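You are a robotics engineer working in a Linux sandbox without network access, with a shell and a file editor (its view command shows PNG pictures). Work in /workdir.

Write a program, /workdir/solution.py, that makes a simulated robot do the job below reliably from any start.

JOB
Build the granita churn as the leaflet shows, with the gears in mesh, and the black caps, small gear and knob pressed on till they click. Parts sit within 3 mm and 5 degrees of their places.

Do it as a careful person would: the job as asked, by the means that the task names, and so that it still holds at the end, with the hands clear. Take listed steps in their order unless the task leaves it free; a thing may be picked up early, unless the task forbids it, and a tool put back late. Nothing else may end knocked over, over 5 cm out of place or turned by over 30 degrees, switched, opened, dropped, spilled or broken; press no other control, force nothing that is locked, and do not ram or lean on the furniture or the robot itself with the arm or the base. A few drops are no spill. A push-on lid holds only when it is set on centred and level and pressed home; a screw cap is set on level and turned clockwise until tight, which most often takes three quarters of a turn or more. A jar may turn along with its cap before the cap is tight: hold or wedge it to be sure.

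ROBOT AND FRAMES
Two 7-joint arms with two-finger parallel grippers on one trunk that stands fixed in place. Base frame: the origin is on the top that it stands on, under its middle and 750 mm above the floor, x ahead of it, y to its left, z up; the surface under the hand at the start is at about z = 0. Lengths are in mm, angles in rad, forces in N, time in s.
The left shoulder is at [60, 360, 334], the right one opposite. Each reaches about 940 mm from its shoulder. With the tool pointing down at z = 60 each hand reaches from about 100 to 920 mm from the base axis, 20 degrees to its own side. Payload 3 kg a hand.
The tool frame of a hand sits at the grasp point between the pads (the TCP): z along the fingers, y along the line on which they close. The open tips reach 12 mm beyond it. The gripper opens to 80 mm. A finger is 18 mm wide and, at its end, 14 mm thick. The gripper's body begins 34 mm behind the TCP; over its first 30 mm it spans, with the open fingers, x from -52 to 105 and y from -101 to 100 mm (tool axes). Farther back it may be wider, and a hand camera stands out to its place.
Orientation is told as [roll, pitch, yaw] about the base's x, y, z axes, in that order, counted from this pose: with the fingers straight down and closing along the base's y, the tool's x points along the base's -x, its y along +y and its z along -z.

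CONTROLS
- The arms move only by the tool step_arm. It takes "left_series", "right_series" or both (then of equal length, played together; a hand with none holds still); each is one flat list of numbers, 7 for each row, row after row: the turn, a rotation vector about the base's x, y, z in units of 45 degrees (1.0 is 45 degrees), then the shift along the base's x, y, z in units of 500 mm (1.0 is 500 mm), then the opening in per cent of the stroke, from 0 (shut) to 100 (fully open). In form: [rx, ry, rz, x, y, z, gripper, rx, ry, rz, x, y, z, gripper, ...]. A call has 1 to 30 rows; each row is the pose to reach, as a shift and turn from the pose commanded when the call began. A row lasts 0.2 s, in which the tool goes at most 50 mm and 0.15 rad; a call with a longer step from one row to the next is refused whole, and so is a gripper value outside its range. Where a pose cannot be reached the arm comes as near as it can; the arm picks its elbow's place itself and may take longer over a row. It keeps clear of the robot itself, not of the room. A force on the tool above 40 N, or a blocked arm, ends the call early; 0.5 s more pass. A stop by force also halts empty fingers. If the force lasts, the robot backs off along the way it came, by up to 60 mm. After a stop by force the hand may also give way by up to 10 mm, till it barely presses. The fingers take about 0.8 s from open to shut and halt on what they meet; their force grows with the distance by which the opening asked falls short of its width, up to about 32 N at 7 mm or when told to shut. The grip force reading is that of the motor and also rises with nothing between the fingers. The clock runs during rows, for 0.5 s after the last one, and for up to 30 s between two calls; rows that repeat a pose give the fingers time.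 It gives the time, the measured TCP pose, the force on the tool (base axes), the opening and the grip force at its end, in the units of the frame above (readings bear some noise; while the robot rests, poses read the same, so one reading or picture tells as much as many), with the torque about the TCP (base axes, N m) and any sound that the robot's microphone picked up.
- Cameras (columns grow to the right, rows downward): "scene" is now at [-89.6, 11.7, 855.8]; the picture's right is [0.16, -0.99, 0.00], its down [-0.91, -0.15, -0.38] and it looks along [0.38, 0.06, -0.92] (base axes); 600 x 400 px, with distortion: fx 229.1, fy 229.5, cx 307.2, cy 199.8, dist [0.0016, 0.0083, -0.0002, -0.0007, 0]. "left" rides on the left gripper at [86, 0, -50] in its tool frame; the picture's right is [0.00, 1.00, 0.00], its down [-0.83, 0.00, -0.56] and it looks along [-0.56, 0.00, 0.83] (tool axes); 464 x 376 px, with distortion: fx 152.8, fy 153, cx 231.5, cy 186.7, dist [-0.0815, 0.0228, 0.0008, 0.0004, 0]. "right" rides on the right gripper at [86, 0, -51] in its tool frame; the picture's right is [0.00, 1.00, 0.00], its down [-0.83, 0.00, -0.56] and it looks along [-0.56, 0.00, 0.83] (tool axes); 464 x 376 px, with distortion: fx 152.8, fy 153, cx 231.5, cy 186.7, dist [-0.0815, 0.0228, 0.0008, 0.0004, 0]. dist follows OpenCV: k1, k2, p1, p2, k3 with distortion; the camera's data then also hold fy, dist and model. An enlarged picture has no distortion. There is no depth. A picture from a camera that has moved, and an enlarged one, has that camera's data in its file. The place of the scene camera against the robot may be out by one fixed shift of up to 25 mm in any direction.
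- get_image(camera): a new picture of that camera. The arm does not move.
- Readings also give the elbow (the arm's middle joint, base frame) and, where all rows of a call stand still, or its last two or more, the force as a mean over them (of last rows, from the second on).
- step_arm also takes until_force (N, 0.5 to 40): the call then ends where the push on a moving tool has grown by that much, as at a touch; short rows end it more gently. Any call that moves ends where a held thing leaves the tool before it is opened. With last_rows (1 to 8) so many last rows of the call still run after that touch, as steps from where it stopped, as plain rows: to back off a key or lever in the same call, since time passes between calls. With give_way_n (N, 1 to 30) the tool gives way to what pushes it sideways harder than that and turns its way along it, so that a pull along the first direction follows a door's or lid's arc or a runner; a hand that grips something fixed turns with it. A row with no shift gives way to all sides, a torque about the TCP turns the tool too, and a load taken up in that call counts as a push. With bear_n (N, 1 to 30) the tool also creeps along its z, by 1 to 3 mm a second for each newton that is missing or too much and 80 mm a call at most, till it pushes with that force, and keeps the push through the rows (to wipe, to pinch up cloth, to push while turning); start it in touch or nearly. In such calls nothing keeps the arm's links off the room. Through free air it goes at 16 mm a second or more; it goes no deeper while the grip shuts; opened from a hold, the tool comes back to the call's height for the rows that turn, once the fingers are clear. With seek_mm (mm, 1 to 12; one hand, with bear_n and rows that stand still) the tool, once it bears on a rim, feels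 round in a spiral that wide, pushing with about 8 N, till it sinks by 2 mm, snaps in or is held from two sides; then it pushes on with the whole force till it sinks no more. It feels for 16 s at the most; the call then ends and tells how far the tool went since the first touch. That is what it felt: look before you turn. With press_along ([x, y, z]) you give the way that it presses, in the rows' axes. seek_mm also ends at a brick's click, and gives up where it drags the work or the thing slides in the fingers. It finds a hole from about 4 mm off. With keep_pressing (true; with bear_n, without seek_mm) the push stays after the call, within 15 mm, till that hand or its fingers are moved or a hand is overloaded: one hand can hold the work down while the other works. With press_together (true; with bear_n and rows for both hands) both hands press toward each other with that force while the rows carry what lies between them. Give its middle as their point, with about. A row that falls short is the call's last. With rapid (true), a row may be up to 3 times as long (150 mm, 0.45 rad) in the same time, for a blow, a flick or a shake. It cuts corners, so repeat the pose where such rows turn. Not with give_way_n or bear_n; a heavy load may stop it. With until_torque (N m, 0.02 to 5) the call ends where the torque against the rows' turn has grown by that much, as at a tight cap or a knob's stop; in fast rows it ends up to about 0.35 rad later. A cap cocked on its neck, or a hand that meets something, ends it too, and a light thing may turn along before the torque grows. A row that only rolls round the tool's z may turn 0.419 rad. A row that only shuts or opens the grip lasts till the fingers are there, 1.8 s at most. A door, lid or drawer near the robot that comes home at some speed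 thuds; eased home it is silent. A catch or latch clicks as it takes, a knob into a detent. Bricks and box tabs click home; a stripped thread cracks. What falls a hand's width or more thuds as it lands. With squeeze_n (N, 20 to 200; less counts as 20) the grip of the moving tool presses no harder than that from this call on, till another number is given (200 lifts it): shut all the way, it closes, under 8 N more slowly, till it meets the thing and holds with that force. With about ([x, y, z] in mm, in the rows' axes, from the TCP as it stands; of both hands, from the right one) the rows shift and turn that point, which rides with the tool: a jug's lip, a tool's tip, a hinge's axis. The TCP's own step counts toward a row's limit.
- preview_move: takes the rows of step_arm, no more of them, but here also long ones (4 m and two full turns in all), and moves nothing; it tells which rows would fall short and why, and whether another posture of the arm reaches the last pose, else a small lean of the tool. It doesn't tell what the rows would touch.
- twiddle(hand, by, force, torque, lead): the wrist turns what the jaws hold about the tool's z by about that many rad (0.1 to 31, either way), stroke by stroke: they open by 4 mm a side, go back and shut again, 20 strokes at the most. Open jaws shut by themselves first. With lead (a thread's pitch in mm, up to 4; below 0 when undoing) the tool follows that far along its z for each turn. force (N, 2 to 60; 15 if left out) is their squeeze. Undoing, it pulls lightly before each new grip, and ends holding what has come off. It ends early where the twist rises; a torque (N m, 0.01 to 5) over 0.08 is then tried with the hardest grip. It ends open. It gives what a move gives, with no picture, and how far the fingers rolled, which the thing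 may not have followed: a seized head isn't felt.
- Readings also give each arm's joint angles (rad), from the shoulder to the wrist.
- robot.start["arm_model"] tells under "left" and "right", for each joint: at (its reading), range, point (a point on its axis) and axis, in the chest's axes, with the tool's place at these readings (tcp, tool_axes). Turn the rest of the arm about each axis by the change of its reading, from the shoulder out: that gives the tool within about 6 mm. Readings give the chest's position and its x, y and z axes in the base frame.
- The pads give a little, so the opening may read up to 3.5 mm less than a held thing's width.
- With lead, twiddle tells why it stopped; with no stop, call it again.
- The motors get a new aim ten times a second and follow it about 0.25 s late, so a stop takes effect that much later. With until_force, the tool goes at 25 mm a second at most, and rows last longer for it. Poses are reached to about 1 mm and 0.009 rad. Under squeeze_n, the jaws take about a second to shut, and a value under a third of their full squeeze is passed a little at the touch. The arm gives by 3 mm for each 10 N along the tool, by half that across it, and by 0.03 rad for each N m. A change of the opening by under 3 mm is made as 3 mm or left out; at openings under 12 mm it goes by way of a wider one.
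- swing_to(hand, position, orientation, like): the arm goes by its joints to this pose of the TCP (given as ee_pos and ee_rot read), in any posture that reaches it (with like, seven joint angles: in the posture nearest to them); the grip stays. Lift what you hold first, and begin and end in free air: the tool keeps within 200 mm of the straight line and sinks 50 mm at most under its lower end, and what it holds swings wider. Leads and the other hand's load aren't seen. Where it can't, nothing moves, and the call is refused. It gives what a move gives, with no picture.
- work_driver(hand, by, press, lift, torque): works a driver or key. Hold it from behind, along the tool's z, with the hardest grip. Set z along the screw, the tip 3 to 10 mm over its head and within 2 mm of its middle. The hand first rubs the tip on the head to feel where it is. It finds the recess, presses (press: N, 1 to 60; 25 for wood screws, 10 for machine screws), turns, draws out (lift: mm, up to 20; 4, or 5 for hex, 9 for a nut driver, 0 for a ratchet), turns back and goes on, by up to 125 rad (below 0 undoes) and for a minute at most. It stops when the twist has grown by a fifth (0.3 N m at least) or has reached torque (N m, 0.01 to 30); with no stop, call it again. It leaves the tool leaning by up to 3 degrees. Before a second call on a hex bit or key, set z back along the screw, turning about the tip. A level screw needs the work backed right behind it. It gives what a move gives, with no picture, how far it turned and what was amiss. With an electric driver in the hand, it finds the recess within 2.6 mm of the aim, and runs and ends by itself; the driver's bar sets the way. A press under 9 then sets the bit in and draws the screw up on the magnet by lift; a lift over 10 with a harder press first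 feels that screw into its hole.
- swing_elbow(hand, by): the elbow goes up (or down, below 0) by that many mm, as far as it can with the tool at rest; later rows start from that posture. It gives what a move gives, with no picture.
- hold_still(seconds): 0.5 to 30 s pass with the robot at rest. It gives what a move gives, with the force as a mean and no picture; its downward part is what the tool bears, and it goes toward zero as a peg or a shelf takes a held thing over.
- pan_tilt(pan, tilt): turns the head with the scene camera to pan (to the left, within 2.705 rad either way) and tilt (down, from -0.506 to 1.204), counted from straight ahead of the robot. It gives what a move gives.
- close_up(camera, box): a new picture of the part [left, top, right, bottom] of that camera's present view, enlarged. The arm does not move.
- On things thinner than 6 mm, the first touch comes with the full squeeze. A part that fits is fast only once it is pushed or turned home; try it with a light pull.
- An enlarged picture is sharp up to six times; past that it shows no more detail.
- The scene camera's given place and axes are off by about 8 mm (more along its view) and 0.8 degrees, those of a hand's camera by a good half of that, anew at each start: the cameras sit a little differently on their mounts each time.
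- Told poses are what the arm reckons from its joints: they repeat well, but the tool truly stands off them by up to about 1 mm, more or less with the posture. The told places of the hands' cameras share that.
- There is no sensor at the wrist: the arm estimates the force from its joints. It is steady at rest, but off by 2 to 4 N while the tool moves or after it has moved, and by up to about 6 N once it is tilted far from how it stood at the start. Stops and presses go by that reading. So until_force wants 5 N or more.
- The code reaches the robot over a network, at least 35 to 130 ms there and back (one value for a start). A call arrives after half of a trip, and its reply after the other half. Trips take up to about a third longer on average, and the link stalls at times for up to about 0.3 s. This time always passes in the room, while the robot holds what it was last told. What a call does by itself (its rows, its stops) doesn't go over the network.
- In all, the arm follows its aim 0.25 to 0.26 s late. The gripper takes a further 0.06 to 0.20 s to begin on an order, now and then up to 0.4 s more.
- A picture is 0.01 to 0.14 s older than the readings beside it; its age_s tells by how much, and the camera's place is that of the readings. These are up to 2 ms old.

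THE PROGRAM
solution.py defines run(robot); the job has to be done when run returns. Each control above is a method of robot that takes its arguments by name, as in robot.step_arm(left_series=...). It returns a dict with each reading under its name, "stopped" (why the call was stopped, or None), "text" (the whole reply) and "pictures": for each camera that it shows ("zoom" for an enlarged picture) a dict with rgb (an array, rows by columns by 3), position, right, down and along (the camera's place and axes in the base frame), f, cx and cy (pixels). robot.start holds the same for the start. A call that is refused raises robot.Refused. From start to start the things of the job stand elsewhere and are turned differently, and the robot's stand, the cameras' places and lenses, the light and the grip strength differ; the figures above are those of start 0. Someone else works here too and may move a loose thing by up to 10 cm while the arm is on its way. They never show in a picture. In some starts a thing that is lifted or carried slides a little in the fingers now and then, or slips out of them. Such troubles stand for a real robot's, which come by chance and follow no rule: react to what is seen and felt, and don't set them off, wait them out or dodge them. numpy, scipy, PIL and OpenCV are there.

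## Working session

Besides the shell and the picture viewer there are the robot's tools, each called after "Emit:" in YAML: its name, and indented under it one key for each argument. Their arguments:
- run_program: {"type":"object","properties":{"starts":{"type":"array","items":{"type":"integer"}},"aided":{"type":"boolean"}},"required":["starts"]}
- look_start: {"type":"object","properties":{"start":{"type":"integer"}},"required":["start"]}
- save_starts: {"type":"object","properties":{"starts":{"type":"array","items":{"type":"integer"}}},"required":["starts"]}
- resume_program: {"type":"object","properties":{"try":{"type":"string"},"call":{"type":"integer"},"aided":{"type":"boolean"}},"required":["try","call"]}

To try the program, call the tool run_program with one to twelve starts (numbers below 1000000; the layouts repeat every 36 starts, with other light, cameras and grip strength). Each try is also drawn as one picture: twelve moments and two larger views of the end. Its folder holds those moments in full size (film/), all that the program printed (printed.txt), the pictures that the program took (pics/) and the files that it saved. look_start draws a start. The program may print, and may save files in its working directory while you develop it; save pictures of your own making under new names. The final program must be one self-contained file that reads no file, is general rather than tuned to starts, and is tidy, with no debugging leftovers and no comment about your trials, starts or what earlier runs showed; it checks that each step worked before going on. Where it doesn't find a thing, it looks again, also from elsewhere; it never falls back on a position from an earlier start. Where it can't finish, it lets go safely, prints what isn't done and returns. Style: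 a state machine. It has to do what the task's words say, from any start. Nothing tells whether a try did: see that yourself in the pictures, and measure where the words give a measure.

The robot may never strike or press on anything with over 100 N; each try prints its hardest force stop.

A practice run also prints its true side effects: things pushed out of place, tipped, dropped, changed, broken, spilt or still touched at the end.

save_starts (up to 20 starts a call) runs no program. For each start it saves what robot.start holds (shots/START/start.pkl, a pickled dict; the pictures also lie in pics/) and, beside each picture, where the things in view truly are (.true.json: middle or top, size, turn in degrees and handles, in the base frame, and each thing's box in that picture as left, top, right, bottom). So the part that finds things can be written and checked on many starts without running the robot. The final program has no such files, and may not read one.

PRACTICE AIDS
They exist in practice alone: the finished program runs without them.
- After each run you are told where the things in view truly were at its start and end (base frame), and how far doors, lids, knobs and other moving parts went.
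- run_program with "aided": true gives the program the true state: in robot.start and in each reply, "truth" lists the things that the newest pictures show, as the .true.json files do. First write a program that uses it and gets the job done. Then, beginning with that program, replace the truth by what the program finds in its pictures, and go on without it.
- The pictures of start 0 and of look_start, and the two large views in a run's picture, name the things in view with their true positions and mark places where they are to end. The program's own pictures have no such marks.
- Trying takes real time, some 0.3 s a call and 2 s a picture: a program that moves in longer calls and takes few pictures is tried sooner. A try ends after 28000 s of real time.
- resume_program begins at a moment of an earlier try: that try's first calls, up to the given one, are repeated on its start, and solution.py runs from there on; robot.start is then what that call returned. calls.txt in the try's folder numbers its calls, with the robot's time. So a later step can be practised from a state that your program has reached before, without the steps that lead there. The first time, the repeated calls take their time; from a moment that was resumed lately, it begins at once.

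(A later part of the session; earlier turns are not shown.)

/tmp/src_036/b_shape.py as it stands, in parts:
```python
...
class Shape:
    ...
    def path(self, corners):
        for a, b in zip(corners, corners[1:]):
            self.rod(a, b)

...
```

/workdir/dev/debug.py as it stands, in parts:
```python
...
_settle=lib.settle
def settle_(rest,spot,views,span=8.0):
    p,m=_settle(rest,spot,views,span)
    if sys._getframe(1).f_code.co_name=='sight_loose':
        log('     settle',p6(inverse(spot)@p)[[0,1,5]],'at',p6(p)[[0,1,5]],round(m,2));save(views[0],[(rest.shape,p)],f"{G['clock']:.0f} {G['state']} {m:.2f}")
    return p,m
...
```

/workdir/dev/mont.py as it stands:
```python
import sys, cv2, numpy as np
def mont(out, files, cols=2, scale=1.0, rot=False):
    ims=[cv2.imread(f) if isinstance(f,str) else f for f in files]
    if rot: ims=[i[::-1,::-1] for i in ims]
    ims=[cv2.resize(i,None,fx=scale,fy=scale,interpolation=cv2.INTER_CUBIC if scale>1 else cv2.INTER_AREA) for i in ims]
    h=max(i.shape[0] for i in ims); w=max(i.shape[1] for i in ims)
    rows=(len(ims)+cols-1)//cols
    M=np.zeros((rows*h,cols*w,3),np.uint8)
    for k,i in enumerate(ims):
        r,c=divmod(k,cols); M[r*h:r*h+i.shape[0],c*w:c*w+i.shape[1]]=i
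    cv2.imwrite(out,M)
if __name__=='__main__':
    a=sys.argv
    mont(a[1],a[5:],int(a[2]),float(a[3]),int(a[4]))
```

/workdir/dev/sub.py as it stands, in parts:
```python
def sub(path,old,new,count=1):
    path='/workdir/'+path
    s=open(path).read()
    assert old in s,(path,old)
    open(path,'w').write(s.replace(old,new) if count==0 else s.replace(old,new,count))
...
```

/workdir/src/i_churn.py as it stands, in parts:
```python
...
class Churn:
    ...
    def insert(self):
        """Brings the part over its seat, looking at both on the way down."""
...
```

```bash
cd /workdir; cat dev/stub.py dev/debug.py dev/lg.sh dev/plan.py dev/why2.py dev/sub.py; cat dev/resume.txt; nproc; free -m; df -h /workdir | tail -1
```

```text
import sys; sys.path.insert(0,'/workdir/dev')
from debug import run
"""Development wrapper: logs, overlays and checkpoints around the state machine."""
import sys,os,time,glob,pickle,traceback,copy
sys.path.insert(0,'/workdir/dev')
import lib
from lib import *
import ctypes
cv2.setNumThreads(1)
    for _n in ('openblas_set_num_threads','openblas_set_num_threads64_','scipy_openblas_set_num_threads64_','scipy_openblas_set_num_threads'):
        try: getattr(ctypes.CDLL(_l),_n)(1)
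        except AttributeError: pass
np.set_printoptions(precision=2,suppress=True,linewidth=200)
STATES='make_room tug centre retake resume seek route push_home rise survey find_stand calibrate map_bench choose approach grasp carry insert lower release check press recover give_up finish set_down seek_part seek_stand review redo'.split()
LOG=[];G={'n':0,'clock':0,'state':'','truth':[]}
def log(*a):
    with open('log.txt','a') as f: print(f"{G['clock']:6.1f}",*a,file=f)
def p6(T): return np.r_[origin(T),np.degrees(Rotation.from_matrix(T[:3,:3]).as_euler('xyz'))].round(2)
def short(t):
    t=str(t or '');i=t.find('; the commanded pose');return (t[:i] if i>0 else t)[:260].replace('the force on the tool changed by as much as was asked','TOUCH')
def true_near(part):
    m=(part.skin.min(0)+part.skin.max(0))/2
    t=[x for x in G['truth'] if 'centre' in x]
    if t:
        x=min(t,key=lambda x:norm(np.array(x['centre'])-m));return f"mine {m.round(1)} true {x['centre']} yaw {x['yaw']} tilt {x['tilt']} z {x['foot_top_z']}"
    return ''
SEEN={}
def track(truth):
    c=G.get('churn');held=c and c.plan and c.hand.held_gap and c.part
    for t in truth:
        if 'centre' not in t: continue
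        p=np.array(t['centre']);old=SEEN.setdefault(t['name'],[])
        if held and norm(p-(held.skin.min(0)+held.skin.max(0))/2)<12 and p[2]>held.shape.skin[:,2].max()/2+3:
            e=p-(held.skin.min(0)+held.skin.max(0))/2
            if norm(e)>2.2 or abs(t['tilt']-np.degrees(tilt_of(held.pose)))>2.5: log('     HELD off',t['name'],e.round(1),'tilt',t['tilt'],round(np.degrees(tilt_of(held.pose))))
            continue
        if not any(norm(p-q)<3 for q,_ in old):
            if G['state'] not in('survey',) : log('     NEW',t['name'],t['centre'],t['yaw'],t['tilt'],'was',[q.astype(int).tolist() for q,_ in old][-4:] if len(old)<7 else '')
            old.append((p,t))
class Proxy:
    def __init__(s,r): s._r=r;s.start=r.start;s.Refused=r.Refused
    def __getattr__(s,name):
        f=getattr(s._r,name)
        def call(**k):
            try: r=f(**k)
            except s.Refused as e: log('   REFUSED',name,str(e)[:200],np.round(k.get('position',0)),np.round(k.get('like',0),2));raise
            G['n']+=1
            if 'clock' in r: G['clock']=r['clock']
            if r.get('truth') and name in('get_image','close_up'): G['truth']=r['truth'];track(r['truth'])
            if name in('step_arm','swing_to','hold_still'):
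                h=k.get('hand') or ('left' if 'left_series' in k else 'right')
                ser=k.get(h+'_series');opt={a:b for a,b in k.items() if a not in(h+'_series','hand','position','orientation','like')}
                extra={a:b for a,b in r.items() if not a.startswith(('left_','right_','chest','head','truth','text','pictures','clock','stopped','left joints allow','right joints allow'))}
                log('  ',name[:5],h[0],(len(ser)//7,(np.array(ser[-4:-1])*500).round(1).tolist(),round(ser[-1]*.8)) if ser else '',opt or '','->',r[h+'_ee_pos'],'F',r[h+'_force'],'gap',r[h+'_finger_gap'],short(r['stopped']),extra or '')
            elif name=='preview_move' and 'every row' not in r['text']: log('   preview',r['text'][:300])
            return r
        return call
def save(view,items,text):
    os.makedirs('dbg',exist_ok=True)
    cv2.imwrite(f"dbg/{G['clock']:06.1f}_{len(os.listdir('dbg')):03d}_{G['state']}.jpg",overlay(view,items,text=text),[cv2.IMWRITE_JPEG_QUALITY,92])
_fit=lib.fit
def fit_(shape,pose,views,freedom,*a,**k):
    p,s=_fit(shape,pose,views,freedom,*a,**k)
    if sys._getframe(1).f_code.co_name!='settle':
        d=inverse(pose)@p;log('     fit',sys._getframe(1).f_code.co_name,p6(d),round(s,2))
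        for v in views[:2]: save(v,[(shape,p)],f"{G['clock']:.0f} {G['state']} {s:.2f}")
    return p,s
lib.fit=fit_
_settle=lib.settle
def settle_(rest,spot,views,span=8.0):
    p,m=_settle(rest,spot,views,span)
    if sys._getframe(1).f_code.co_name=='sight_loose':
        log('     settle',p6(inverse(spot)@p)[[0,1,5]],'at',p6(p)[[0,1,5]],round(m,2));save(views[0],[(rest.shape,p)],f"{G['clock']:.0f} {G['state']} {m:.2f}")
    return p,m
lib.settle=settle_
_cand=lib.candidates
def cand_(kind,views,count):
    f=_cand(kind,views,count);log('     cand',kind.name,[(round(m,2),kind.rests.index(r),p6(s)[[0,1,5]].round().astype(int).tolist()) for m,r,s in f[:count+2]]);return f
lib.candidates=cand_
KINDS={k.name:k for k in vars(lib).values() if isinstance(k,Kind)}
TRUNK=Trunk([(60,-360,334),(60,360,334)])
class P(pickle.Pickler):
    def persistent_id(s,o):
        if isinstance(o,Proxy): return 'robot'
        if isinstance(o,View): return 'none'
        if isinstance(o,Trunk): return 'trunk'
        if isinstance(o,Kind): return ('kind',o.name)
        if isinstance(o,(Rest,Shape)):
            for k in KINDS.values():
                if o is k.shape: return ('shape',k.name)
                for i,r in enumerate(k.rests):
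                    if o is r: return ('rest',k.name,i)
            if isinstance(o,Shape): return 'trunk'
class U(pickle.Unpickler):
    def persistent_load(s,i):
        if i=='robot': return s.robot
        if i=='none': return None
        if i=='trunk': return TRUNK
        k=KINDS[i[1]];return k if i[0]=='kind' else k.shape if i[0]=='shape' else k.rests[i[2]]
def wrapstate(name):
    f=getattr(Churn,name)
    def g(self):
        G['state']=name;G['churn']=self;t=time.process_time()
        log('STATE',name,len(self.built),self.part.kind.name if self.plan else '','calls',G['n'])
        if name in('choose','insert','lower','check','carry','recover','seek') and self.parts[1:] and not G.get('offline'):
            os.makedirs('ck',exist_ok=True);failed,self.failed=self.failed,self.failed and self.failed.__name__
            with open(f"ck/{G['n']:04d}_{name}.pkl",'wb') as o: P(o).dump((G['n'],G['clock'],name,self))
            self.failed=failed
        if name=='choose' and not G.get('offline') and open('/workdir/dev/mode.txt').read().strip()=='survey': return None
        if name=='map_bench' and not G.get('offline'):
            with open('views.pkl','wb') as o: pickle.dump([[(dict(rgb=v.rgb,f=v.f,cx=v.centre[0],cy=v.centre[1]),v.pose,v.tool,v.wood) for v in vs] for vs in (self.close_views,self.wide_views)]+[SEEN],o)
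        try: r=f(self)
        except (Trouble,self.robot.Refused) as e: log('TROUBLE',e);raise
        if name in('choose','route') and self.plan and r in(self.approach,self.carry):
            pl=self.plan;log('     plan',self.part.kind.name,pl.hand.name,'cost',round(pl.cost,2),'grasp',round(pl.grasp.width),round(pl.grasp.cost,1),'fetch',round(pl.fetch.cost,2),p6(pl.fetch.poses[2]@POINTING_DOWN).round(),'bring',round(pl.bring.cost,2),p6(pl.bring.poses[2]@POINTING_DOWN).round(),'cpu',round(time.process_time()-t,1))
        if name=='calibrate': log('     stand',p6(self.stand.pose),[p6(h.correction) for h in self.hands],'walls',self.walls)
        if name=='check': log('     local',self.part.kind.name,p6(self.part.local),'merit',G.get('merit'),true_near(self.part)[:230])
        if name=='map_bench':
            from data import cloud_pic
            cv2.imwrite('cloud.png',cloud_pic(np.vstack([self.clutter[:,:3]]+[p.skin for p in self.parts])))
            for p in self.parts:
                m=(p.skin.min(0)+p.skin.max(0))/2;d=[(round(norm(m-q)),n) for n,l in SEEN.items() for q,_ in l]
                if d and min(d)[0]>6: log('     MISPLACED',p.kind.name,m.round(),min(d))
            if len(self.parts)<14: log('     MISSING',14-len(self.parts))
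        return r
    g.__name__=name;setattr(Churn,name,g)
_sb=Churn.sight_built
def sb_(self):
    m=_sb(self);G['merit']=round(m,2);return m
Churn.sight_built=sb_
_ec=lib.edge_count
def ec_(*a):
    n=_ec(*a);log('     edges',n);return n
lib.edge_count=ec_
for n in STATES:
    if hasattr(Churn,n): wrapstate(n)
def run(robot):
    robot=Proxy(robot);t=time.time()
    try:
        if robot.start.get('clock',1)==0 and 'arm_model' in robot.start: Churn(robot).run()
        else:
            u=U(open(open('/workdir/dev/resume.txt').read().strip(),'rb'));u.robot=robot
            G['n'],G['clock'],name,c=u.load();print('resumed',G['clock'],robot.start.get('clock'))
            c.failed=c.failed and getattr(c,c.failed)
            first=getattr(c,name);c.rise=first;c.run()
    except Exception: traceback.print_exc(file=sys.stdout,limit=-4)
    import resource;print('real',round(time.time()-t),'cpu',round(time.process_time()),'MB',resource.getrusage(0).ru_maxrss//1024)
#!/bin/bash
# usage: lg.sh RUN [pattern]
grep -E "${2:-plan|local|TROUBLE|preview|TOUCH|REFUSED|stopped|sound|click}" /workdir/runs/$1*/log.txt | sed 's/{.until_force.: /{uf /; s/stopped in row/row/; s/ (left hand)//; s/ (right hand)//; s/   */ /g' | cut -c1-${3:-240}
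"""Offline: plan the whole job from a survey checkpoint."""
from off import *
def whole(path,verbose=False):
    c=load(path);c.trunk=TRUNK;out=[];t0=time.process_time();q={h.name:c.parks[h.name] for h in c.hands};n=0
    while len(c.built)<13 and n<24:
        n+=1;t=time.process_time()
        try: r=c.choose()
        except Trouble as e: out.append(f'FAIL {e}');break
        if r==c.make_room:
            try: c.make_room()
            except Trouble as e: out.append(f'FAIL {e}');break
            pl=c.plan;way=origin(pl.bring.poses[2])-origin(pl.fetch.poses[2]);th=c.part.holder or c.part;th.local=shift(*way)@th.spot@turn(Z*pl.grasp.skew)@th.rest.pose
            out.append(f'TUG {th.kind.name} {way.round()[:2]} by {c.part.kind.name} {c.hand.name[0]} g{pl.grasp.cost:.1f} c{pl.cost:.1f} {time.process_time()-t:.0f}s');continue
        if r!=c.approach: out.append('MISSING '+c.step.kind.name);break
        pl=c.plan;h=pl.hand;part=pl.part;room=c.room(h);flag=''
        if not next(room.routes(h.arm,q[h.name],pl.fetch.posture,np.zeros((0,4))),None): flag+=' NOROUTE1'
        hold=inverse(pl.bring.poses[2])@pl.target;load_=as_balls(thinned(carry(hold,part.shape.skin),20),12.)
        if not next(c.room(h,without=part).routes(h.arm,pl.fetch.posture,pl.bring.posture,load_),None): flag+=' NOROUTE2'
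        if flag: c.barred.append((h.name,(pl.fetch if '1' in flag else pl.bring).poses[-1]))
        else:
            q={k:c.parks[k] for k in q};q[h.name]=pl.bring.posture
            if on_bench(pl.target): rest=part.kind.rests[0];part.lay(rest,pl.target@inverse(rest.pose))
            else: part.attach(c.stand,pl.target);c.built.append(part);c.barred=[]
        t=time.process_time()-t;lean=np.degrees(np.arccos(-pl.fetch.poses[2][2,2].clip(-1,1)));lean2=np.degrees(np.arccos(-pl.bring.poses[2][2,2].clip(-1,1)))
        if verbose or flag or on_bench(pl.target) or pl.cost>4 or part.kind is KNOB or t>10:
            out.append(f"{part.kind.name[:9]}{'>bench' if on_bench(pl.target) else ''} {h.name[0]} c{pl.cost:.1f} g{pl.grasp.cost:.1f} w{pl.grasp.width:.0f}{f' skew{pl.grasp.skew}' if pl.grasp.skew else ''} l{lean:.0f}/{lean2:.0f} {t:.0f}s{flag}")
    return c,out,time.process_time()-t0
if __name__=='__main__':
    for d in sys.argv[1:]:
        f=sorted(glob.glob(f'/workdir/runs/{d}/ck/*choose*')) or glob.glob(f'/workdir/dev/hard/{d[1:]}.pkl');d=d.lstrip('@')
        if not f: print(d,'no checkpoint');continue
        c,out,t=whole(f[0])
        if len(c.built)<13:
            c.failed=None
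            with open(f'/workdir/dev/hard/{d}.pkl','wb') as o: P(o).dump((0,0,'choose',c))
        print(d,f'{t:.0f}s',' | '.join(out),flush=True)
from zoom import *
ims=[]
for d in sys.argv[1:]:
  c=load(f'/workdir/dev/hard/{d}.pkl')
  for part in c.loose():
    rooms={h:c.room(h,without=part) for h in c.hands};room=rooms[c.hands[0]];n=0;res=[]
    for g in part.rest.grasps:
        for yaw in spins(part.rest.period):
            pose=part.spot@turn(Z*yaw)@g.pose;res.append((room.around_hand(pose,opening_for(g)),g,pose))
    res.sort(key=lambda r:-r[0]);print(d,part.kind.name,p6(part.spot).round()[[0,1,5]],'fits',sum(r[0]>1.5 for r in res),'best',round(res[0][0],1),p6(res[0][2]@POINTING_DOWN).round())
    I=zoom(c,part,[res[0][2]],220,1.0);cv2.putText(I,f'{d} {part.kind.name} {res[0][0]:.0f}',(5,20),0,.55,(255,255,255));ims.append(I)
    for r,g,pose in res:
            if r<1.5: break
            for h in c.hands:
                f=rooms[h].best_posture(h.arm,[pose])
                if not f or n>2: continue
                n+=1;out=np.r_[unit(min(origin(pose)[:2]-np.vstack([(0,0),room.trunk.axes]),key=norm)),0];txt='';ld=carry(inverse(pose),part.skin[::8])
                for (dr,a),lift in itertools.product(DRIFTS[:5],(35,22)):
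                    near,hov=raised(pose,lift),shift(*carry(turn(Z*a),dr*out)+Z*130)@pose;ps=between(near,hov,7);passed=np.vstack([carry(q,ld) for q in ps[2:]])
                    f2=rooms[h].best_posture(h.arm,between(hov,near,3)+[pose])
                    txt+=f' ({dr},{a},{lift}):t{room.around_trunk(passed):.0f},p{room.around_points(passed).min():.0f},h{min(room.around_hand(q,opening_for(g)) for q in ps):.0f},'+(f'c{f2[0]:.0f}' if f2 else '-')
                print('  ',h.name[0],f'g{g.cost:.1f} w{g.width:.0f} room {r:.0f} cost {f[0]:.1f}',p6(pose@POINTING_DOWN).round()[3:],txt)
while len(ims)%3: ims.append(0*ims[0])
cv2.imwrite('/tmp/a.png',np.vstack([np.hstack(ims[i:i+3]) for i in range(0,len(ims),3)]))
def sub(path,old,new,count=1):
    path='/workdir/'+path
    s=open(path).read()
    assert old in s,(path,old)
    open(path,'w').write(s.replace(old,new) if count==0 else s.replace(old,new,count))
def between(path,a,b,new):
    path='/workdir/'+path
    s=open(path).read();i=s.index(a);j=s.index(b,i) if b else len(s)
    open(path,'w').write(s[:i]+new+s[j:])
/workdir/runs/018_start0/ck/0441_choose.pkl
2
               total        used        free      shared  buff/cache   available
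Mem:            3984         334        3352          13         532        3650
Swap:              0           0           0
/dev/vda        252G  4.4G   77G   6% /
```

```bash
cd /workdir; python3 - <<'E'
import sys; sys.path.insert(0,'dev')
from sub import *
sub('dev/debug.py','def settle_(rest,spot,views,span=8.0):\n    p,m=_settle(rest,spot,views,span)','def settle_(rest,spot,views,span=8.0,turned=True):\n    p,m=_settle(rest,spot,views,span,turned)')
E
cat dev/lib.py | head -30; cat dev/mode.txt; cp dev/stub.py solution.py; python3 -c "import solution"; rm -rf /tmp/src_037; cp -r src /tmp/src_037
```

```text
import glob,sys,pickle
sys.path.insert(0,'/workdir/dev')
for _f in sorted(glob.glob('/workdir/src/*.py')):
    exec(compile(open(_f).read(),_f,'exec'))
from mont import mont
def tool_of(state,h):
    T=np.eye(4);T[:3,:3]=Rotation.from_euler('xyz',state[h+'_ee_rot']).as_matrix();T=T@POINTING_DOWN;T[:3,3]=state[h+'_ee_pos'];return T
def overlay(view,items,scale=1,flip=True,spacing=4,text=''):
    im=(255*(view.rgb[:,:,::-1]/255.)**0.75).astype(np.uint8)
    im=cv2.resize(im,None,fx=scale,fy=scale,interpolation=cv2.INTER_CUBIC)
    for shape,pose in items:
        pts,n,ex=visible_edges(shape,pose,view,spacing)
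        for u,e in zip((view.project(carry(pose,pts))+0.5)*scale-0.5,ex):
            cv2.circle(im,(int(round(u[0]*16)),int(round(u[1]*16))),10,(255,0,255) if e.any() else (0,255,0),-1,cv2.LINE_AA,4)
    if flip: im=im[::-1,::-1].copy()
    if text: cv2.putText(im,text,(3,14),0,0.5,(0,255,0),1)
    return im
def ba(build,dims,free_dims,poses,obs,mounts,pose_free=(0,1,5),reaches=(12,8,5,3,2,2,1.5),verbose=True,mount_sig=(5,5,5,.01,.01,.01),view_sig=None):
    """obs: (view, told camera pose, mount key or None, pose index). dims measured with poses and mounts."""
    dims=dict(dims);poses=[p.copy() for p in poses];mounts=dict(mounts)
    fm=[k for k in mounts if mount_sig is not None]
    tot={k:np.zeros(6) for k in mounts}
    vo=[np.zeros(6) for o in obs]
    for reach in reaches:
        n=len(free_dims)+len(poses)*len(pose_free)+6*len(fm);n0=n
        if view_sig is not None: n+=6*len(obs)
        J=[];r=[];w=[];vi=[]
        shape=build(dims); alt=[build({**dims,k:dims[k]+1e-3}) for k in free_dims]
        for io,(v,told,mk,pi) in enumerate(obs):
            v.pose=nudged(told@mounts[mk],vo[io]);pose=poses[pi]
full
```

Emit:
run_program:
  starts: [75,77,78,80,81,82,83]
  aided: true

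```text
start 75: the program ran to its end; ended at 829 s after 680 calls; force stops 0; side effects: none; picture: runs/037_start75/film.png
truly, at the start (base frame, mm): churn stand middle [436.0, -65.0, 82.0], turned 92.0 degrees; chiller pack middle [195.0, -202.0, 47.0], turned -117.0 degrees; chiller pack middle [441.0, 244.0, 47.0], turned 119.0 degrees; chiller pack middle [482.0, 113.0, 47.0], turned -91.0 degrees; chiller pack middle [162.0, 228.0, 47.0], turned 171.0 degrees; freezing can middle [405.0, 110.0, 53.0], turned -87.0 degrees; churn paddle middle [450.0, -308.0, 75.0], turned -38.0 degrees; can lid middle [179.0, 139.0, 14.0], turned 80.0 degrees; gear bridge middle [234.0, 9.0, 13.0], turned 21.0 degrees; large gear middle [332.0, -331.0, 13.0], turned 40.0 degrees; locking cap middle [235.0, -271.0, 9.0], turned -131.0 degrees; locking cap middle [81.0, -233.0, 9.0], turned -87.0 degrees; small gear middle [250.0, -213.0, 11.0], turned -88.0 degrees; crank knob middle [214.0, -126.0, 9.0], turned 100.0 degrees; leaflet middle [632.0, -80.0, 133.0], turned -90.0 degrees; press spindle middle [425.0, 335.0, 31.0], turned -90.0 degrees
truly, at the end (base frame, mm): churn stand middle [436.0, -65.0, 82.0], turned 92.0 degrees; chiller pack middle [379.0, -66.0, 59.0], turned -88.0 degrees; chiller pack middle [491.0, -62.0, 59.0], turned 92.0 degrees; chiller pack middle [433.0, -9.0, 59.0], turned -178.0 degrees; chiller pack middle [436.0, -121.0, 59.0], turned 2.0 degrees; freezing can middle [436.0, -65.0, 65.0], turned -161.0 degrees; churn paddle middle [435.0, -65.0, 91.0], turned -96.0 degrees; can lid middle [436.0, -65.0, 124.0], turned -81.0 degrees; gear bridge middle [435.0, -64.0, 153.0], turned 92.0 degrees; large gear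 middle [433.0, -28.0, 164.0], turned 118.0 degrees; locking cap middle [432.0, 20.0, 159.0], turned -89.0 degrees; locking cap middle [438.0, -150.0, 159.0], turned -56.0 degrees; small gear middle [435.0, -65.0, 162.0], turned -113.0 degrees; crank knob middle [447.0, -20.0, 180.0], turned -40.0 degrees
grasp: the small gear is not where it was
The churn is built.
real 589 cpu 81 MB 827

start 77: the program ran to its end; ended at 836 s after 711 calls; force stops 0; side effects: none; picture: runs/037_start77/film.png
truly, at the start (base frame, mm): churn stand middle [411.0, 3.0, 82.0], turned -110.0 degrees; chiller pack middle [412.0, 161.0, 47.0], turned -164.0 degrees; chiller pack middle [267.0, 331.0, 47.0], turned -34.0 degrees; chiller pack middle [184.0, 250.0, 47.0], turned -100.0 degrees; chiller pack middle [403.0, 371.0, 47.0], turned 153.0 degrees; freezing can middle [452.0, 258.0, 53.0], turned -128.0 degrees; churn paddle middle [365.0, -291.0, 75.0], turned 28.0 degrees; can lid middle [304.0, 217.0, 14.0], turned -3.0 degrees; gear bridge middle [265.0, 18.0, 13.0], turned -90.0 degrees; large gear middle [168.0, 82.0, 13.0], turned 47.0 degrees; locking cap middle [262.0, -314.0, 9.0], turned -159.0 degrees; locking cap middle [137.0, -276.0, 9.0], turned -134.0 degrees; small gear middle [81.0, -97.0, 11.0], turned 135.0 degrees; crank knob middle [256.0, -215.0, 9.0], turned -159.0 degrees; leaflet middle [632.0, 20.0, 133.0], turned -90.0 degrees; press spindle middle [425.0, 435.0, 31.0], turned -90.0 degrees
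truly, at the end (base frame, mm): churn stand middle [411.0, 3.0, 82.0], turned -110.0 degrees; chiller pack middle [359.0, 22.0, 59.0], turned -109.0 degrees; chiller pack middle [465.0, -16.0, 59.0], turned -110.0 degrees; chiller pack middle [430.0, 56.0, 59.0], turned -20.0 degrees; chiller pack middle [393.0, -51.0, 59.0], turned -19.0 degrees; freezing can middle [412.0, 3.0, 65.0], turned 51.0 degrees; churn paddle middle [413.0, 4.0, 91.0], turned -91.0 degrees; can lid middle [413.0, 4.0, 124.0], turned -35.0 degrees; gear bridge middle [412.0, 4.0, 153.0], turned -110.0 degrees; large gear middle [400.0, -31.0, 164.0], turned -115.0 degrees; locking cap middle [383.0, -77.0, 159.0], turned 78.0 degrees; locking cap middle [440.0, 83.0, 159.0], turned -47.0 degrees; small gear middle [413.0, 4.0, 162.0], turned 132.0 degrees; crank knob middle [386.0, -25.0, 180.0], turned -17.0 degrees
carry: the left hand has lost its load
tug: the left arm fell short of its pose
The churn is built.
real 600 cpu 93 MB 803

start 78: the program did not end by itself; ended at 31076 s after 10649 calls; force stops 0; side effects: none; picture: runs/037_start78/film.png
truly, at the start (base frame, mm): churn stand middle [369.0, -380.0, 82.0], turned -90.0 degrees; chiller pack middle [106.0, -135.0, 47.0], turned 127.0 degrees; chiller pack middle [455.0, -60.0, 47.0], turned 160.0 degrees; chiller pack middle [350.0, -25.0, 47.0], turned -11.0 degrees; chiller pack middle [147.0, -223.0, 47.0], turned 119.0 degrees; freezing can middle [433.0, -175.0, 53.0], turned -66.0 degrees; can lid middle [253.0, -181.0, 14.0], turned 106.0 degrees; gear bridge middle [245.0, -380.0, 13.0], turned -90.0 degrees; large gear middle [487.0, -384.0, 13.0], turned -100.0 degrees; locking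 cap middle [155.0, -432.0, 9.0], turned -52.0 degrees; locking cap middle [331.0, -568.0, 9.0], turned -99.0 degrees; small gear middle [459.0, -568.0, 11.0], turned 6.0 degrees; crank knob middle [158.0, -298.0, 9.0], turned -62.0 degrees; leaflet middle [632.0, -380.0, 133.0], turned -90.0 degrees; press spindle middle [425.0, 35.0, 31.0], turned -90.0 degrees; handwheel middle [515.0, 60.0, 9.0], turned -90.0 degrees
truly, at the end (base frame, mm): churn stand middle [362.0, -396.0, 82.0], turned -95.0 degrees; chiller pack middle [419.0, -401.0, 59.0], turned 85.0 degrees; chiller pack middle [306.0, -392.0, 59.0], turned -95.0 degrees; chiller pack middle [357.0, -453.0, 59.0], turned 176.0 degrees; chiller pack middle [366.0, -341.0, 59.0], turned -5.0 degrees; freezing can middle [363.0, -396.0, 65.0], turned -19.0 degrees; can lid middle [364.0, -397.0, 124.0], turned -103.0 degrees; gear bridge middle [363.0, -396.0, 153.0], turned -95.0 degrees; large gear middle [487.0, -384.0, 13.0], turned -100.0 degrees; locking cap middle [369.0, -312.0, 159.0], turned -27.0 degrees; locking cap middle [355.0, -481.0, 159.0], turned -45.0 degrees; small gear middle [364.0, -397.0, 162.0], turned -54.0 degrees; crank knob middle [158.0, -298.0, 9.0], turned -62.0 degrees; leaflet middle [632.0, -380.0, 133.0], turned -90.0 degrees
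grasp: the bridge is not where it was

start 80: the program ran to its end; ended at 763 s after 645 calls; force stops 0; side effects: none; picture: runs/037_start80/film.png
truly, at the start (base frame, mm): churn stand middle [407.0, -56.0, 82.0], turned 165.0 degrees; chiller pack middle [343.0, 285.0, 47.0], turned -135.0 degrees; chiller pack middle [198.0, 293.0, 47.0], turned -117.0 degrees; chiller pack middle [281.0, 87.0, 47.0], turned -170.0 degrees; chiller pack middle [421.0, 243.0, 47.0], turned 91.0 degrees; freezing can middle [398.0, 119.0, 53.0], turned 107.0 degrees; churn paddle middle [465.0, -275.0, 75.0], turned -176.0 degrees; can lid middle [171.0, 140.0, 14.0], turned 63.0 degrees; gear bridge middle [171.0, -35.0, 13.0], turned 100.0 degrees; large gear middle [510.0, -377.0, 13.0], turned -93.0 degrees; locking cap middle [67.0, -241.0, 9.0], turned 105.0 degrees; locking cap middle [298.0, -490.0, 9.0], turned 112.0 degrees; small gear middle [365.0, -198.0, 11.0], turned 150.0 degrees; crank knob middle [316.0, -266.0, 9.0], turned -71.0 degrees; leaflet middle [632.0, -80.0, 133.0], turned -90.0 degrees; granita pot middle [280.0, -665.0, 28.0], turned -90.0 degrees
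truly, at the end (base frame, mm): churn stand middle [406.0, -57.0, 82.0], turned 165.0 degrees; chiller pack middle [392.0, -112.0, 59.0], turned -15.0 degrees; chiller pack middle [460.0, -73.0, 59.0], turned 75.0 degrees; chiller pack middle [352.0, -43.0, 59.0], turned 75.0 degrees; chiller pack middle [421.0, -3.0, 59.0], turned 165.0 degrees; freezing can middle [407.0, -58.0, 65.0], turned -13.0 degrees; churn paddle middle [406.0, -58.0, 91.0], turned 75.0 degrees; can lid middle [407.0, -58.0, 124.0], turned 62.0 degrees; gear bridge middle [406.0, -58.0, 153.0], turned 165.0 degrees; large gear middle [370.0, -49.0, 164.0], turned 158.0 degrees; locking cap middle [488.0, -79.0, 159.0], turned 61.0 degrees; locking cap middle [324.0, -35.0, 159.0], turned -158.0 degrees; small gear middle [406.0, -58.0, 162.0], turned -152.0 degrees; crank knob middle [376.0, -35.0, 180.0], turned -79.0 degrees
carry: the left arm found no clear way
grasp: the small gear is not where it was
The churn is built.
real 542 cpu 69 MB 682

start 81: the program ran to its end; ended at 783 s after 642 calls; force stops 0; side effects: none; picture: runs/037_start81/film.png
truly, at the start (base frame, mm): churn stand middle [410.0, 18.0, 82.0], turned -75.0 degrees; chiller pack middle [427.0, 297.0, 47.0], turned 116.0 degrees; chiller pack middle [138.0, 34.0, 47.0], turned -134.0 degrees; chiller pack middle [388.0, 213.0, 47.0], turned -82.0 degrees; chiller pack middle [451.0, 189.0, 47.0], turned -66.0 degrees; freezing can middle [549.0, 323.0, 53.0], turned 106.0 degrees; churn paddle middle [472.0, -339.0, 75.0], turned 69.0 degrees; can lid middle [132.0, 203.0, 14.0], turned 19.0 degrees; gear bridge middle [245.0, 0.0, 13.0], turned -68.0 degrees; large gear middle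 [415.0, -154.0, 13.0], turned 13.0 degrees; locking cap middle [386.0, -329.0, 9.0], turned -118.0 degrees; locking cap middle [234.0, -194.0, 9.0], turned 52.0 degrees; small gear middle [232.0, -129.0, 11.0], turned 11.0 degrees; crank knob middle [88.0, -39.0, 9.0], turned -60.0 degrees; leaflet middle [622.0, 30.0, 133.0], turned -91.0 degrees; press spindle middle [425.0, 435.0, 31.0], turned -90.0 degrees
truly, at the end (base frame, mm): churn stand middle [410.0, 18.0, 82.0], turned -75.0 degrees; chiller pack middle [424.0, -35.0, 59.0], turned 15.0 degrees; chiller pack middle [397.0, 73.0, 59.0], turned -165.0 degrees; chiller pack middle [465.0, 34.0, 59.0], turned 105.0 degrees; chiller pack middle [357.0, 4.0, 59.0], turned 105.0 degrees; freezing can middle [411.0, 19.0, 65.0], turned -103.0 degrees; churn paddle middle [411.0, 19.0, 91.0], turned -75.0 degrees; can lid middle [411.0, 19.0, 124.0], turned 93.0 degrees; gear bridge middle [411.0, 20.0, 153.0], turned -75.0 degrees; large gear middle [420.0, -15.0, 164.0], turned -84.0 degrees; locking cap middle [432.0, -64.0, 159.0], turned 46.0 degrees; locking cap middle [389.0, 101.0, 159.0], turned 97.0 degrees; small gear middle [411.0, 19.0, 162.0], turned -151.0 degrees; crank knob middle [405.0, -17.0, 180.0], turned 46.0 degrees
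approach: the right arm cannot reach down as planned
The churn is built.
real 549 cpu 80 MB 826

start 82: the program ran to its end; ended at 601 s after 373 calls; force stops 0; side effects: none; picture: runs/037_start82/film.png
truly, at the start (base frame, mm): churn stand middle [354.0, -471.0, 82.0], turned -177.0 degrees; chiller pack middle [207.0, -430.0, 47.0], turned -88.0 degrees; chiller pack middle [379.0, -203.0, 47.0], turned 103.0 degrees; chiller pack middle [470.0, -202.0, 47.0], turned -91.0 degrees; chiller pack middle [250.0, -189.0, 47.0], turned -172.0 degrees; freezing can middle [414.0, -322.0, 53.0], turned -106.0 degrees; churn paddle middle [172.0, -651.0, 75.0], turned -26.0 degrees; can lid middle [283.0, -272.0, 14.0], turned -81.0 degrees; gear bridge middle [340.0, -660.0, 13.0], turned 52.0 degrees; large gear middle [159.0, -785.0, 13.0], turned -146.0 degrees; locking cap middle [292.0, -801.0, 9.0], turned 101.0 degrees; locking cap middle [353.0, -784.0, 9.0], turned -14.0 degrees; small gear middle [187.0, -292.0, 11.0], turned -110.0 degrees; press spindle middle [425.0, -65.0, 31.0], turned -90.0 degrees; handwheel middle [515.0, -40.0, 9.0], turned -90.0 degrees; leaflet middle [597.0, -516.0, 133.0], turned -95.0 degrees
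truly, at the end (base frame, mm): churn stand middle [370.0, -481.0, 82.0], turned -168.0 degrees; chiller pack middle [207.0, -430.0, 47.0], turned -88.0 degrees; chiller pack middle [314.0, -492.0, 59.0], turned 102.0 degrees; chiller pack middle [358.0, -426.0, 59.0], turned -168.0 degrees; chiller pack middle [381.0, -536.0, 59.0], turned 10.0 degrees; freezing can middle [414.0, -322.0, 53.0], turned -106.0 degrees; churn paddle middle [172.0, -651.0, 75.0], turned -26.0 degrees; can lid middle [283.0, -272.0, 14.0], turned -81.0 degrees; gear bridge middle [340.0, -660.0, 13.0], turned 52.0 degrees; large gear middle [159.0, -785.0, 13.0], turned -146.0 degrees; locking cap middle [292.0, -801.0, 9.0], turned 101.0 degrees; locking cap middle [353.0, -784.0, 9.0], turned -14.0 degrees; small gear middle [187.0, -292.0, 11.0], turned -110.0 degrees; crank knob middle [145.0, -449.0, 9.0], turned -171.0 degrees
make_room: there is no way to take the chiller pack
make_room: there is no way to take the chiller pack
Not done: chiller pack, can, paddle, lid, bridge, cap, cap, small gear, large gear, knob
real 454 cpu 140 MB 345

start 83: the program ran to its end; ended at 758 s after 616 calls; force stops 0; side effects: none; picture: runs/037_start83/film.png
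truly, at the start (base frame, mm): churn stand middle [385.0, -69.0, 82.0], turned -86.0 degrees; chiller pack middle [174.0, 129.0, 47.0], turned 88.0 degrees; chiller pack middle [118.0, -33.0, 47.0], turned -30.0 degrees; chiller pack middle [411.0, 207.0, 47.0], turned -151.0 degrees; chiller pack middle [330.0, 290.0, 47.0], turned -141.0 degrees; freezing can middle [386.0, 107.0, 53.0], turned 110.0 degrees; churn paddle middle [266.0, -300.0, 75.0], turned -176.0 degrees; can lid middle [244.0, 6.0, 14.0], turned -91.0 degrees; gear bridge middle [140.0, -130.0, 13.0], turned 177.0 degrees; large gear middle [389.0, -260.0, 13.0], turned 51.0 degrees; locking cap middle [432.0, -406.0, 9.0], turned 98.0 degrees; locking cap middle [471.0, -347.0, 9.0], turned 161.0 degrees; small gear middle [89.0, -225.0, 11.0], turned 69.0 degrees; crank knob middle [239.0, -383.0, 9.0], turned -9.0 degrees; leaflet middle [587.0, -41.0, 133.0], turned -90.0 degrees; granita pot middle [280.0, -665.0, 28.0], turned -90.0 degrees
truly, at the end (base frame, mm): churn stand middle [384.0, -69.0, 82.0], turned -86.0 degrees; chiller pack middle [328.0, -72.0, 59.0], turned -86.0 degrees; chiller pack middle [382.0, -14.0, 59.0], turned 4.0 degrees; chiller pack middle [389.0, -125.0, 59.0], turned -176.0 degrees; chiller pack middle [440.0, -66.0, 59.0], turned 93.0 degrees; freezing can middle [385.0, -68.0, 65.0], turned 114.0 degrees; can lid middle [385.0, -68.0, 124.0], turned 4.0 degrees; gear bridge middle [385.0, -69.0, 153.0], turned -86.0 degrees; large gear middle [387.0, -105.0, 164.0], turned -81.0 degrees; locking cap middle [380.0, 15.0, 159.0], turned -3.0 degrees; locking cap middle [391.0, -154.0, 159.0], turned 134.0 degrees; small gear middle [385.0, -68.0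, 162.0], turned 47.0 degrees; crank knob middle [372.0, -108.0, 180.0], turned -22.0 degrees
The churn is built.
real 574 cpu 68 MB 752
```

```bash
cd /workdir; dev/lg.sh 037_start78 "plan|TROUBLE|NEW|HELD|STATE (seek|tug|make|recover)|MISS" 200 | head -50; echo; grep -n STATE runs/037_start78/log.txt | sed -n '100,140p'; du -sh runs/037_start78
```

```text
 77.9 plan chiller pack left cost 4.26 grasp 20 0.5 fetch 0.89 [455. -60. 89. 0. 11. -20.] bring 3.37 [ 314. -379. 101. 0. 11. 90.] cpu 2.8
 151.2 NEW chiller pack [314.0, -380.0, 59.0] -90.0 0 was [[106, -135, 47], [455, -60, 47], [350, -25, 47], [147, -223, 47]]
 153.8 plan chiller pack left cost 4.56 grasp 66 1.2 fetch 1.53 [ 348. -26. 90. 0. 23. -102.] bring 3.03 [ 371. -436. 103. 0. 23. 90.] cpu 0.7
 176.5 HELD off chiller pack [ 0.5 2.1 -2.1] tilt 1 0
 181.3 HELD off chiller pack [-0.2 2.4 -2.3] tilt 1 0
 204.7 NEW chiller pack [370.0, -436.0, 59.0] -180.0 0 was [[455, -60, 47], [350, -25, 47], [147, -223, 47], [314, -380, 59]]
 204.7 plan chiller pack right cost 5.42 grasp 66 2.0 fetch 3.68 [ 107. -134. 95. 0. -32. -143.] bring 1.44 [ 428. -379. 107. 0. -32. 180.] cpu 2.5
 254.3 NEW chiller pack [426.0, -380.0, 59.0] 90.0 0 was [[350, -25, 47], [147, -223, 47], [314, -380, 59], [370, -436, 59]]
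 262.1 plan chiller pack left cost 4.84 grasp 66 1.4 fetch 2.82 [ 147. -222. 90. 0. -23. -151.] bring 1.72 [340. -61. 90. 0. -23. 90.] cpu 2.1
 296.8 plan chiller pack left cost 3.56 grasp 66 0.2 fetch 0.45 [340. -60. 88. 0. 0. -90.] bring 3.12 [ 370. -323. 100. 0. 0. -90.] cpu 0.2
 302.7 NEW chiller pack [340.0, -59.0, 47.0] 0.0 0 was 
 316.4 HELD off chiller pack [ 1.1 -0.2 7.9] tilt 0 1
 318.6 HELD off chiller pack [ 0.3 -0.7 6.9] tilt 1 0
 318.6 HELD off chiller pack [ 0.3 -0.3 6.2] tilt 1 0
 334.8 NEW chiller pack [371.0, -323.0, 59.0] 0.0 0 was 
 337.6 plan can left cost 3.19 grasp 4 0.0 fetch 0.07 [ 453. -140. 90. 0. 0. 150.] bring 3.13 [ 341. -350. 102. 0. 0. -136.] cpu 0.9
 383.5 NEW freezing can [371.0, -379.0, 65.0] 12.0 0 was [[433, -175, 53]]
 386.3 plan paddle right cost 2.56 grasp 10 1.0 fetch 1.87 [ 97. -610. 124. -0. 23. -83.] bring 0.39 [ 371. -379. 141. 0. 23. -0.] cpu 2.4
 396.4 NEW pot lid [105.0, -965.0, 9.0] -90.0 0 was []
 432.5 NEW churn paddle [369.0, -378.0, 91.0] 0.0 0 was [[96, -610, 75]]
 435.1 plan lid left cost 2.61 grasp 27 0.5 fetch 0.59 [ 253. -180. 25. 0. 11. 105.] bring 1.72 [ 370. -377. 136. -0. 11. 45.] cpu 5.1
 469.1 HELD off can lid [ 2. 1.1 -0. ] tilt 0 0
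 469.1 HELD off can lid [2. 1.2 0. ] tilt 0 0
 470.6 HELD off can lid [1.8 2.1 0.2] tilt 0 0
 470.6 HELD off can lid [1.8 2.1 0.2] tilt 1 0
 490.2 NEW can lid [369.0, -378.0, 124.0] 45.0 0 was [[253, -181, 14]]
 491.9 plan bridge left cost 9.36 grasp 30 7.8 fetch 8.44 [ 245. -290. 16. 0. 34. 90.] bring 0.91 [ 329. -160. 16. 0. 34. -0.] cpu 4.2
 512.8 HELD off gear bridge [0.9 2.8 1. ] tilt 1 0
 529.6 HELD off gear bridge [ 3.6 -0.4 0.6] tilt 0 0
 538.8 plan bridge left cost 2.16 grasp 30 0.5 fetch 0.6 [ 239. -160. 15. 0. 11. -0.] bring 1.57 [ 369. -380. 156. 0. 11. 90.] cpu 0.7
 542.2 NEW gear bridge [243.0, -161.0, 13.0] -180.0 0 was [[245, -380, 13]]
 545.1 NEW gear bridge [309.0, -191.0, 13.0] -180.0 0 was [[245, -380, 13], [243, -161, 13]]
 545.1 TROUBLE the bridge is not where it was
 545.1 STATE recover 7 bridge calls 391
 548.0 STATE seek 7 bridge calls 393
 558.1 plan bridge left cost 2.86 grasp 30 0.5 fetch 1.29 [ 308. -191. 15. 0. 11. -0.] bring 1.57 [ 369. -380. 156. 0. 11. 90.] cpu 0.5
 611.8 NEW gear bridge [370.0, -379.0, 153.0] -90.0 0 was [[245, -380, 13], [243, -161, 13], [309, -191, 13]]
 613.1 plan cap right cost 3.29 grasp 19 0.5 fetch 0.99 [ 332. -568. 15. 0. 11. -60.] bring 2.01 [ 371. -464. 166. 0. 11. -0.] cpu 1.5
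 655.6 NEW locking cap [370.0, -465.0, 159.0] -40.0 0 was [[155, -432, 9], [331, -568, 9]]
 658.3 plan cap right cost 9.91 grasp 19 2.6 fetch 6.86 [ 156. -432. 19. 0. 54. -40.] bring 3.05 [ 261. -219. 19. 0. 54. 35.] cpu 4.9
 691.5 plan cap left cost 2.41 grasp 19 0.0 fetch 0.2 [ 260. -220. 14. 0. 0. -30.] bring 1.91 [ 370. -295. 164. 0. 0. -75.] cpu 1.4
 702.0 NEW locking cap [260.0, -220.0, 9.0] 23.0 0 was [[155, -432, 9], [331, -568, 9], [370, -465, 159]]
 731.6 NEW locking cap [370.0, -295.0, 159.0] -22.0 0 was [[155, -432, 9], [331, -568, 9], [370, -465, 159], [260, -220, 9]]
 734.2 plan small gear right cost 2.2 grasp 16 1.0 fetch 1.26 [ 458. -568. 27. 0. 23. -120.] bring 0.64 [ 369. -379. 179. -0. 23. -49.] cpu 0.7
 773.2 NEW small gear [368.0, -379.0, 162.0] 75.0 0 was [[459, -568, 11]]
 775.9 STATE make_room 11 small gear calls 585
 775.9 STATE tug 11 small gear calls 585
 821.3 STATE seek_stand 11 small gear calls 596
 822.4 NEW can lid [372.0, -380.0, 124.0] 46.0 0 was [[253, -181, 14], [369, -378, 124]]
 822.4 NEW small gear [371.0, -380.0, 162.0] 130.0 0 was [[459, -568, 11], [368, -379, 162]]

630: 643.0 STATE lower 8 cap calls 469
633: 646.0 STATE press 8 cap calls 471
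635: 648.5 STATE release 8 cap calls 472
639: 652.3 STATE check 8 cap calls 475
649: 658.3 STATE choose 9 cap calls 482
651: 658.3 STATE approach 9 cap calls 482
654: 666.7 STATE grasp 9 cap calls 485
662: 673.6 STATE carry 9 cap calls 492
668: 681.9 STATE set_down 9 cap calls 498
676: 691.5 STATE choose 9 cap calls 505
678: 691.5 STATE approach 9 cap calls 505
685: 702.0 STATE grasp 9 cap calls 511
693: 710.1 STATE carry 9 cap calls 518
698: 715.4 STATE insert 9 cap calls 523
710: 720.4 STATE lower 9 cap calls 532
712: 722.6 STATE press 9 cap calls 533
714: 725.4 STATE release 9 cap calls 534
718: 729.1 STATE check 9 cap calls 537
729: 734.2 STATE choose 10 cap calls 544
731: 734.2 STATE approach 10 small gear calls 544
738: 745.0 STATE grasp 10 small gear calls 551
746: 752.2 STATE carry 10 small gear calls 558
752: 757.8 STATE insert 10 small gear calls 564
763: 762.1 STATE lower 10 small gear calls 572
766: 765.1 STATE press 10 small gear calls 574
768: 767.5 STATE release 10 small gear calls 575
772: 770.7 STATE check 10 small gear calls 578
782: 775.9 STATE choose 11 small gear calls 585
783: 775.9 STATE make_room 11 small gear calls 585
784: 775.9 STATE tug 11 small gear calls 585
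795: 821.3 STATE seek_stand 11 small gear calls 596
804: 829.0 STATE resume 11 small gear calls 602
805: 829.0 STATE choose 11 small gear calls 602
806: 829.0 STATE make_room 11 small gear calls 602
807: 829.0 STATE tug 11 small gear calls 602
818: 875.3 STATE seek_stand 11 small gear calls 613
825: 882.9 STATE resume 11 small gear calls 619
826: 882.9 STATE choose 11 small gear calls 619
827: 882.9 STATE make_room 11 small gear calls 619
828: 882.9 STATE tug 11 small gear calls 619
839: 929.3 STATE seek_stand 11 small gear calls 630
1.6G	runs/037_start78
```

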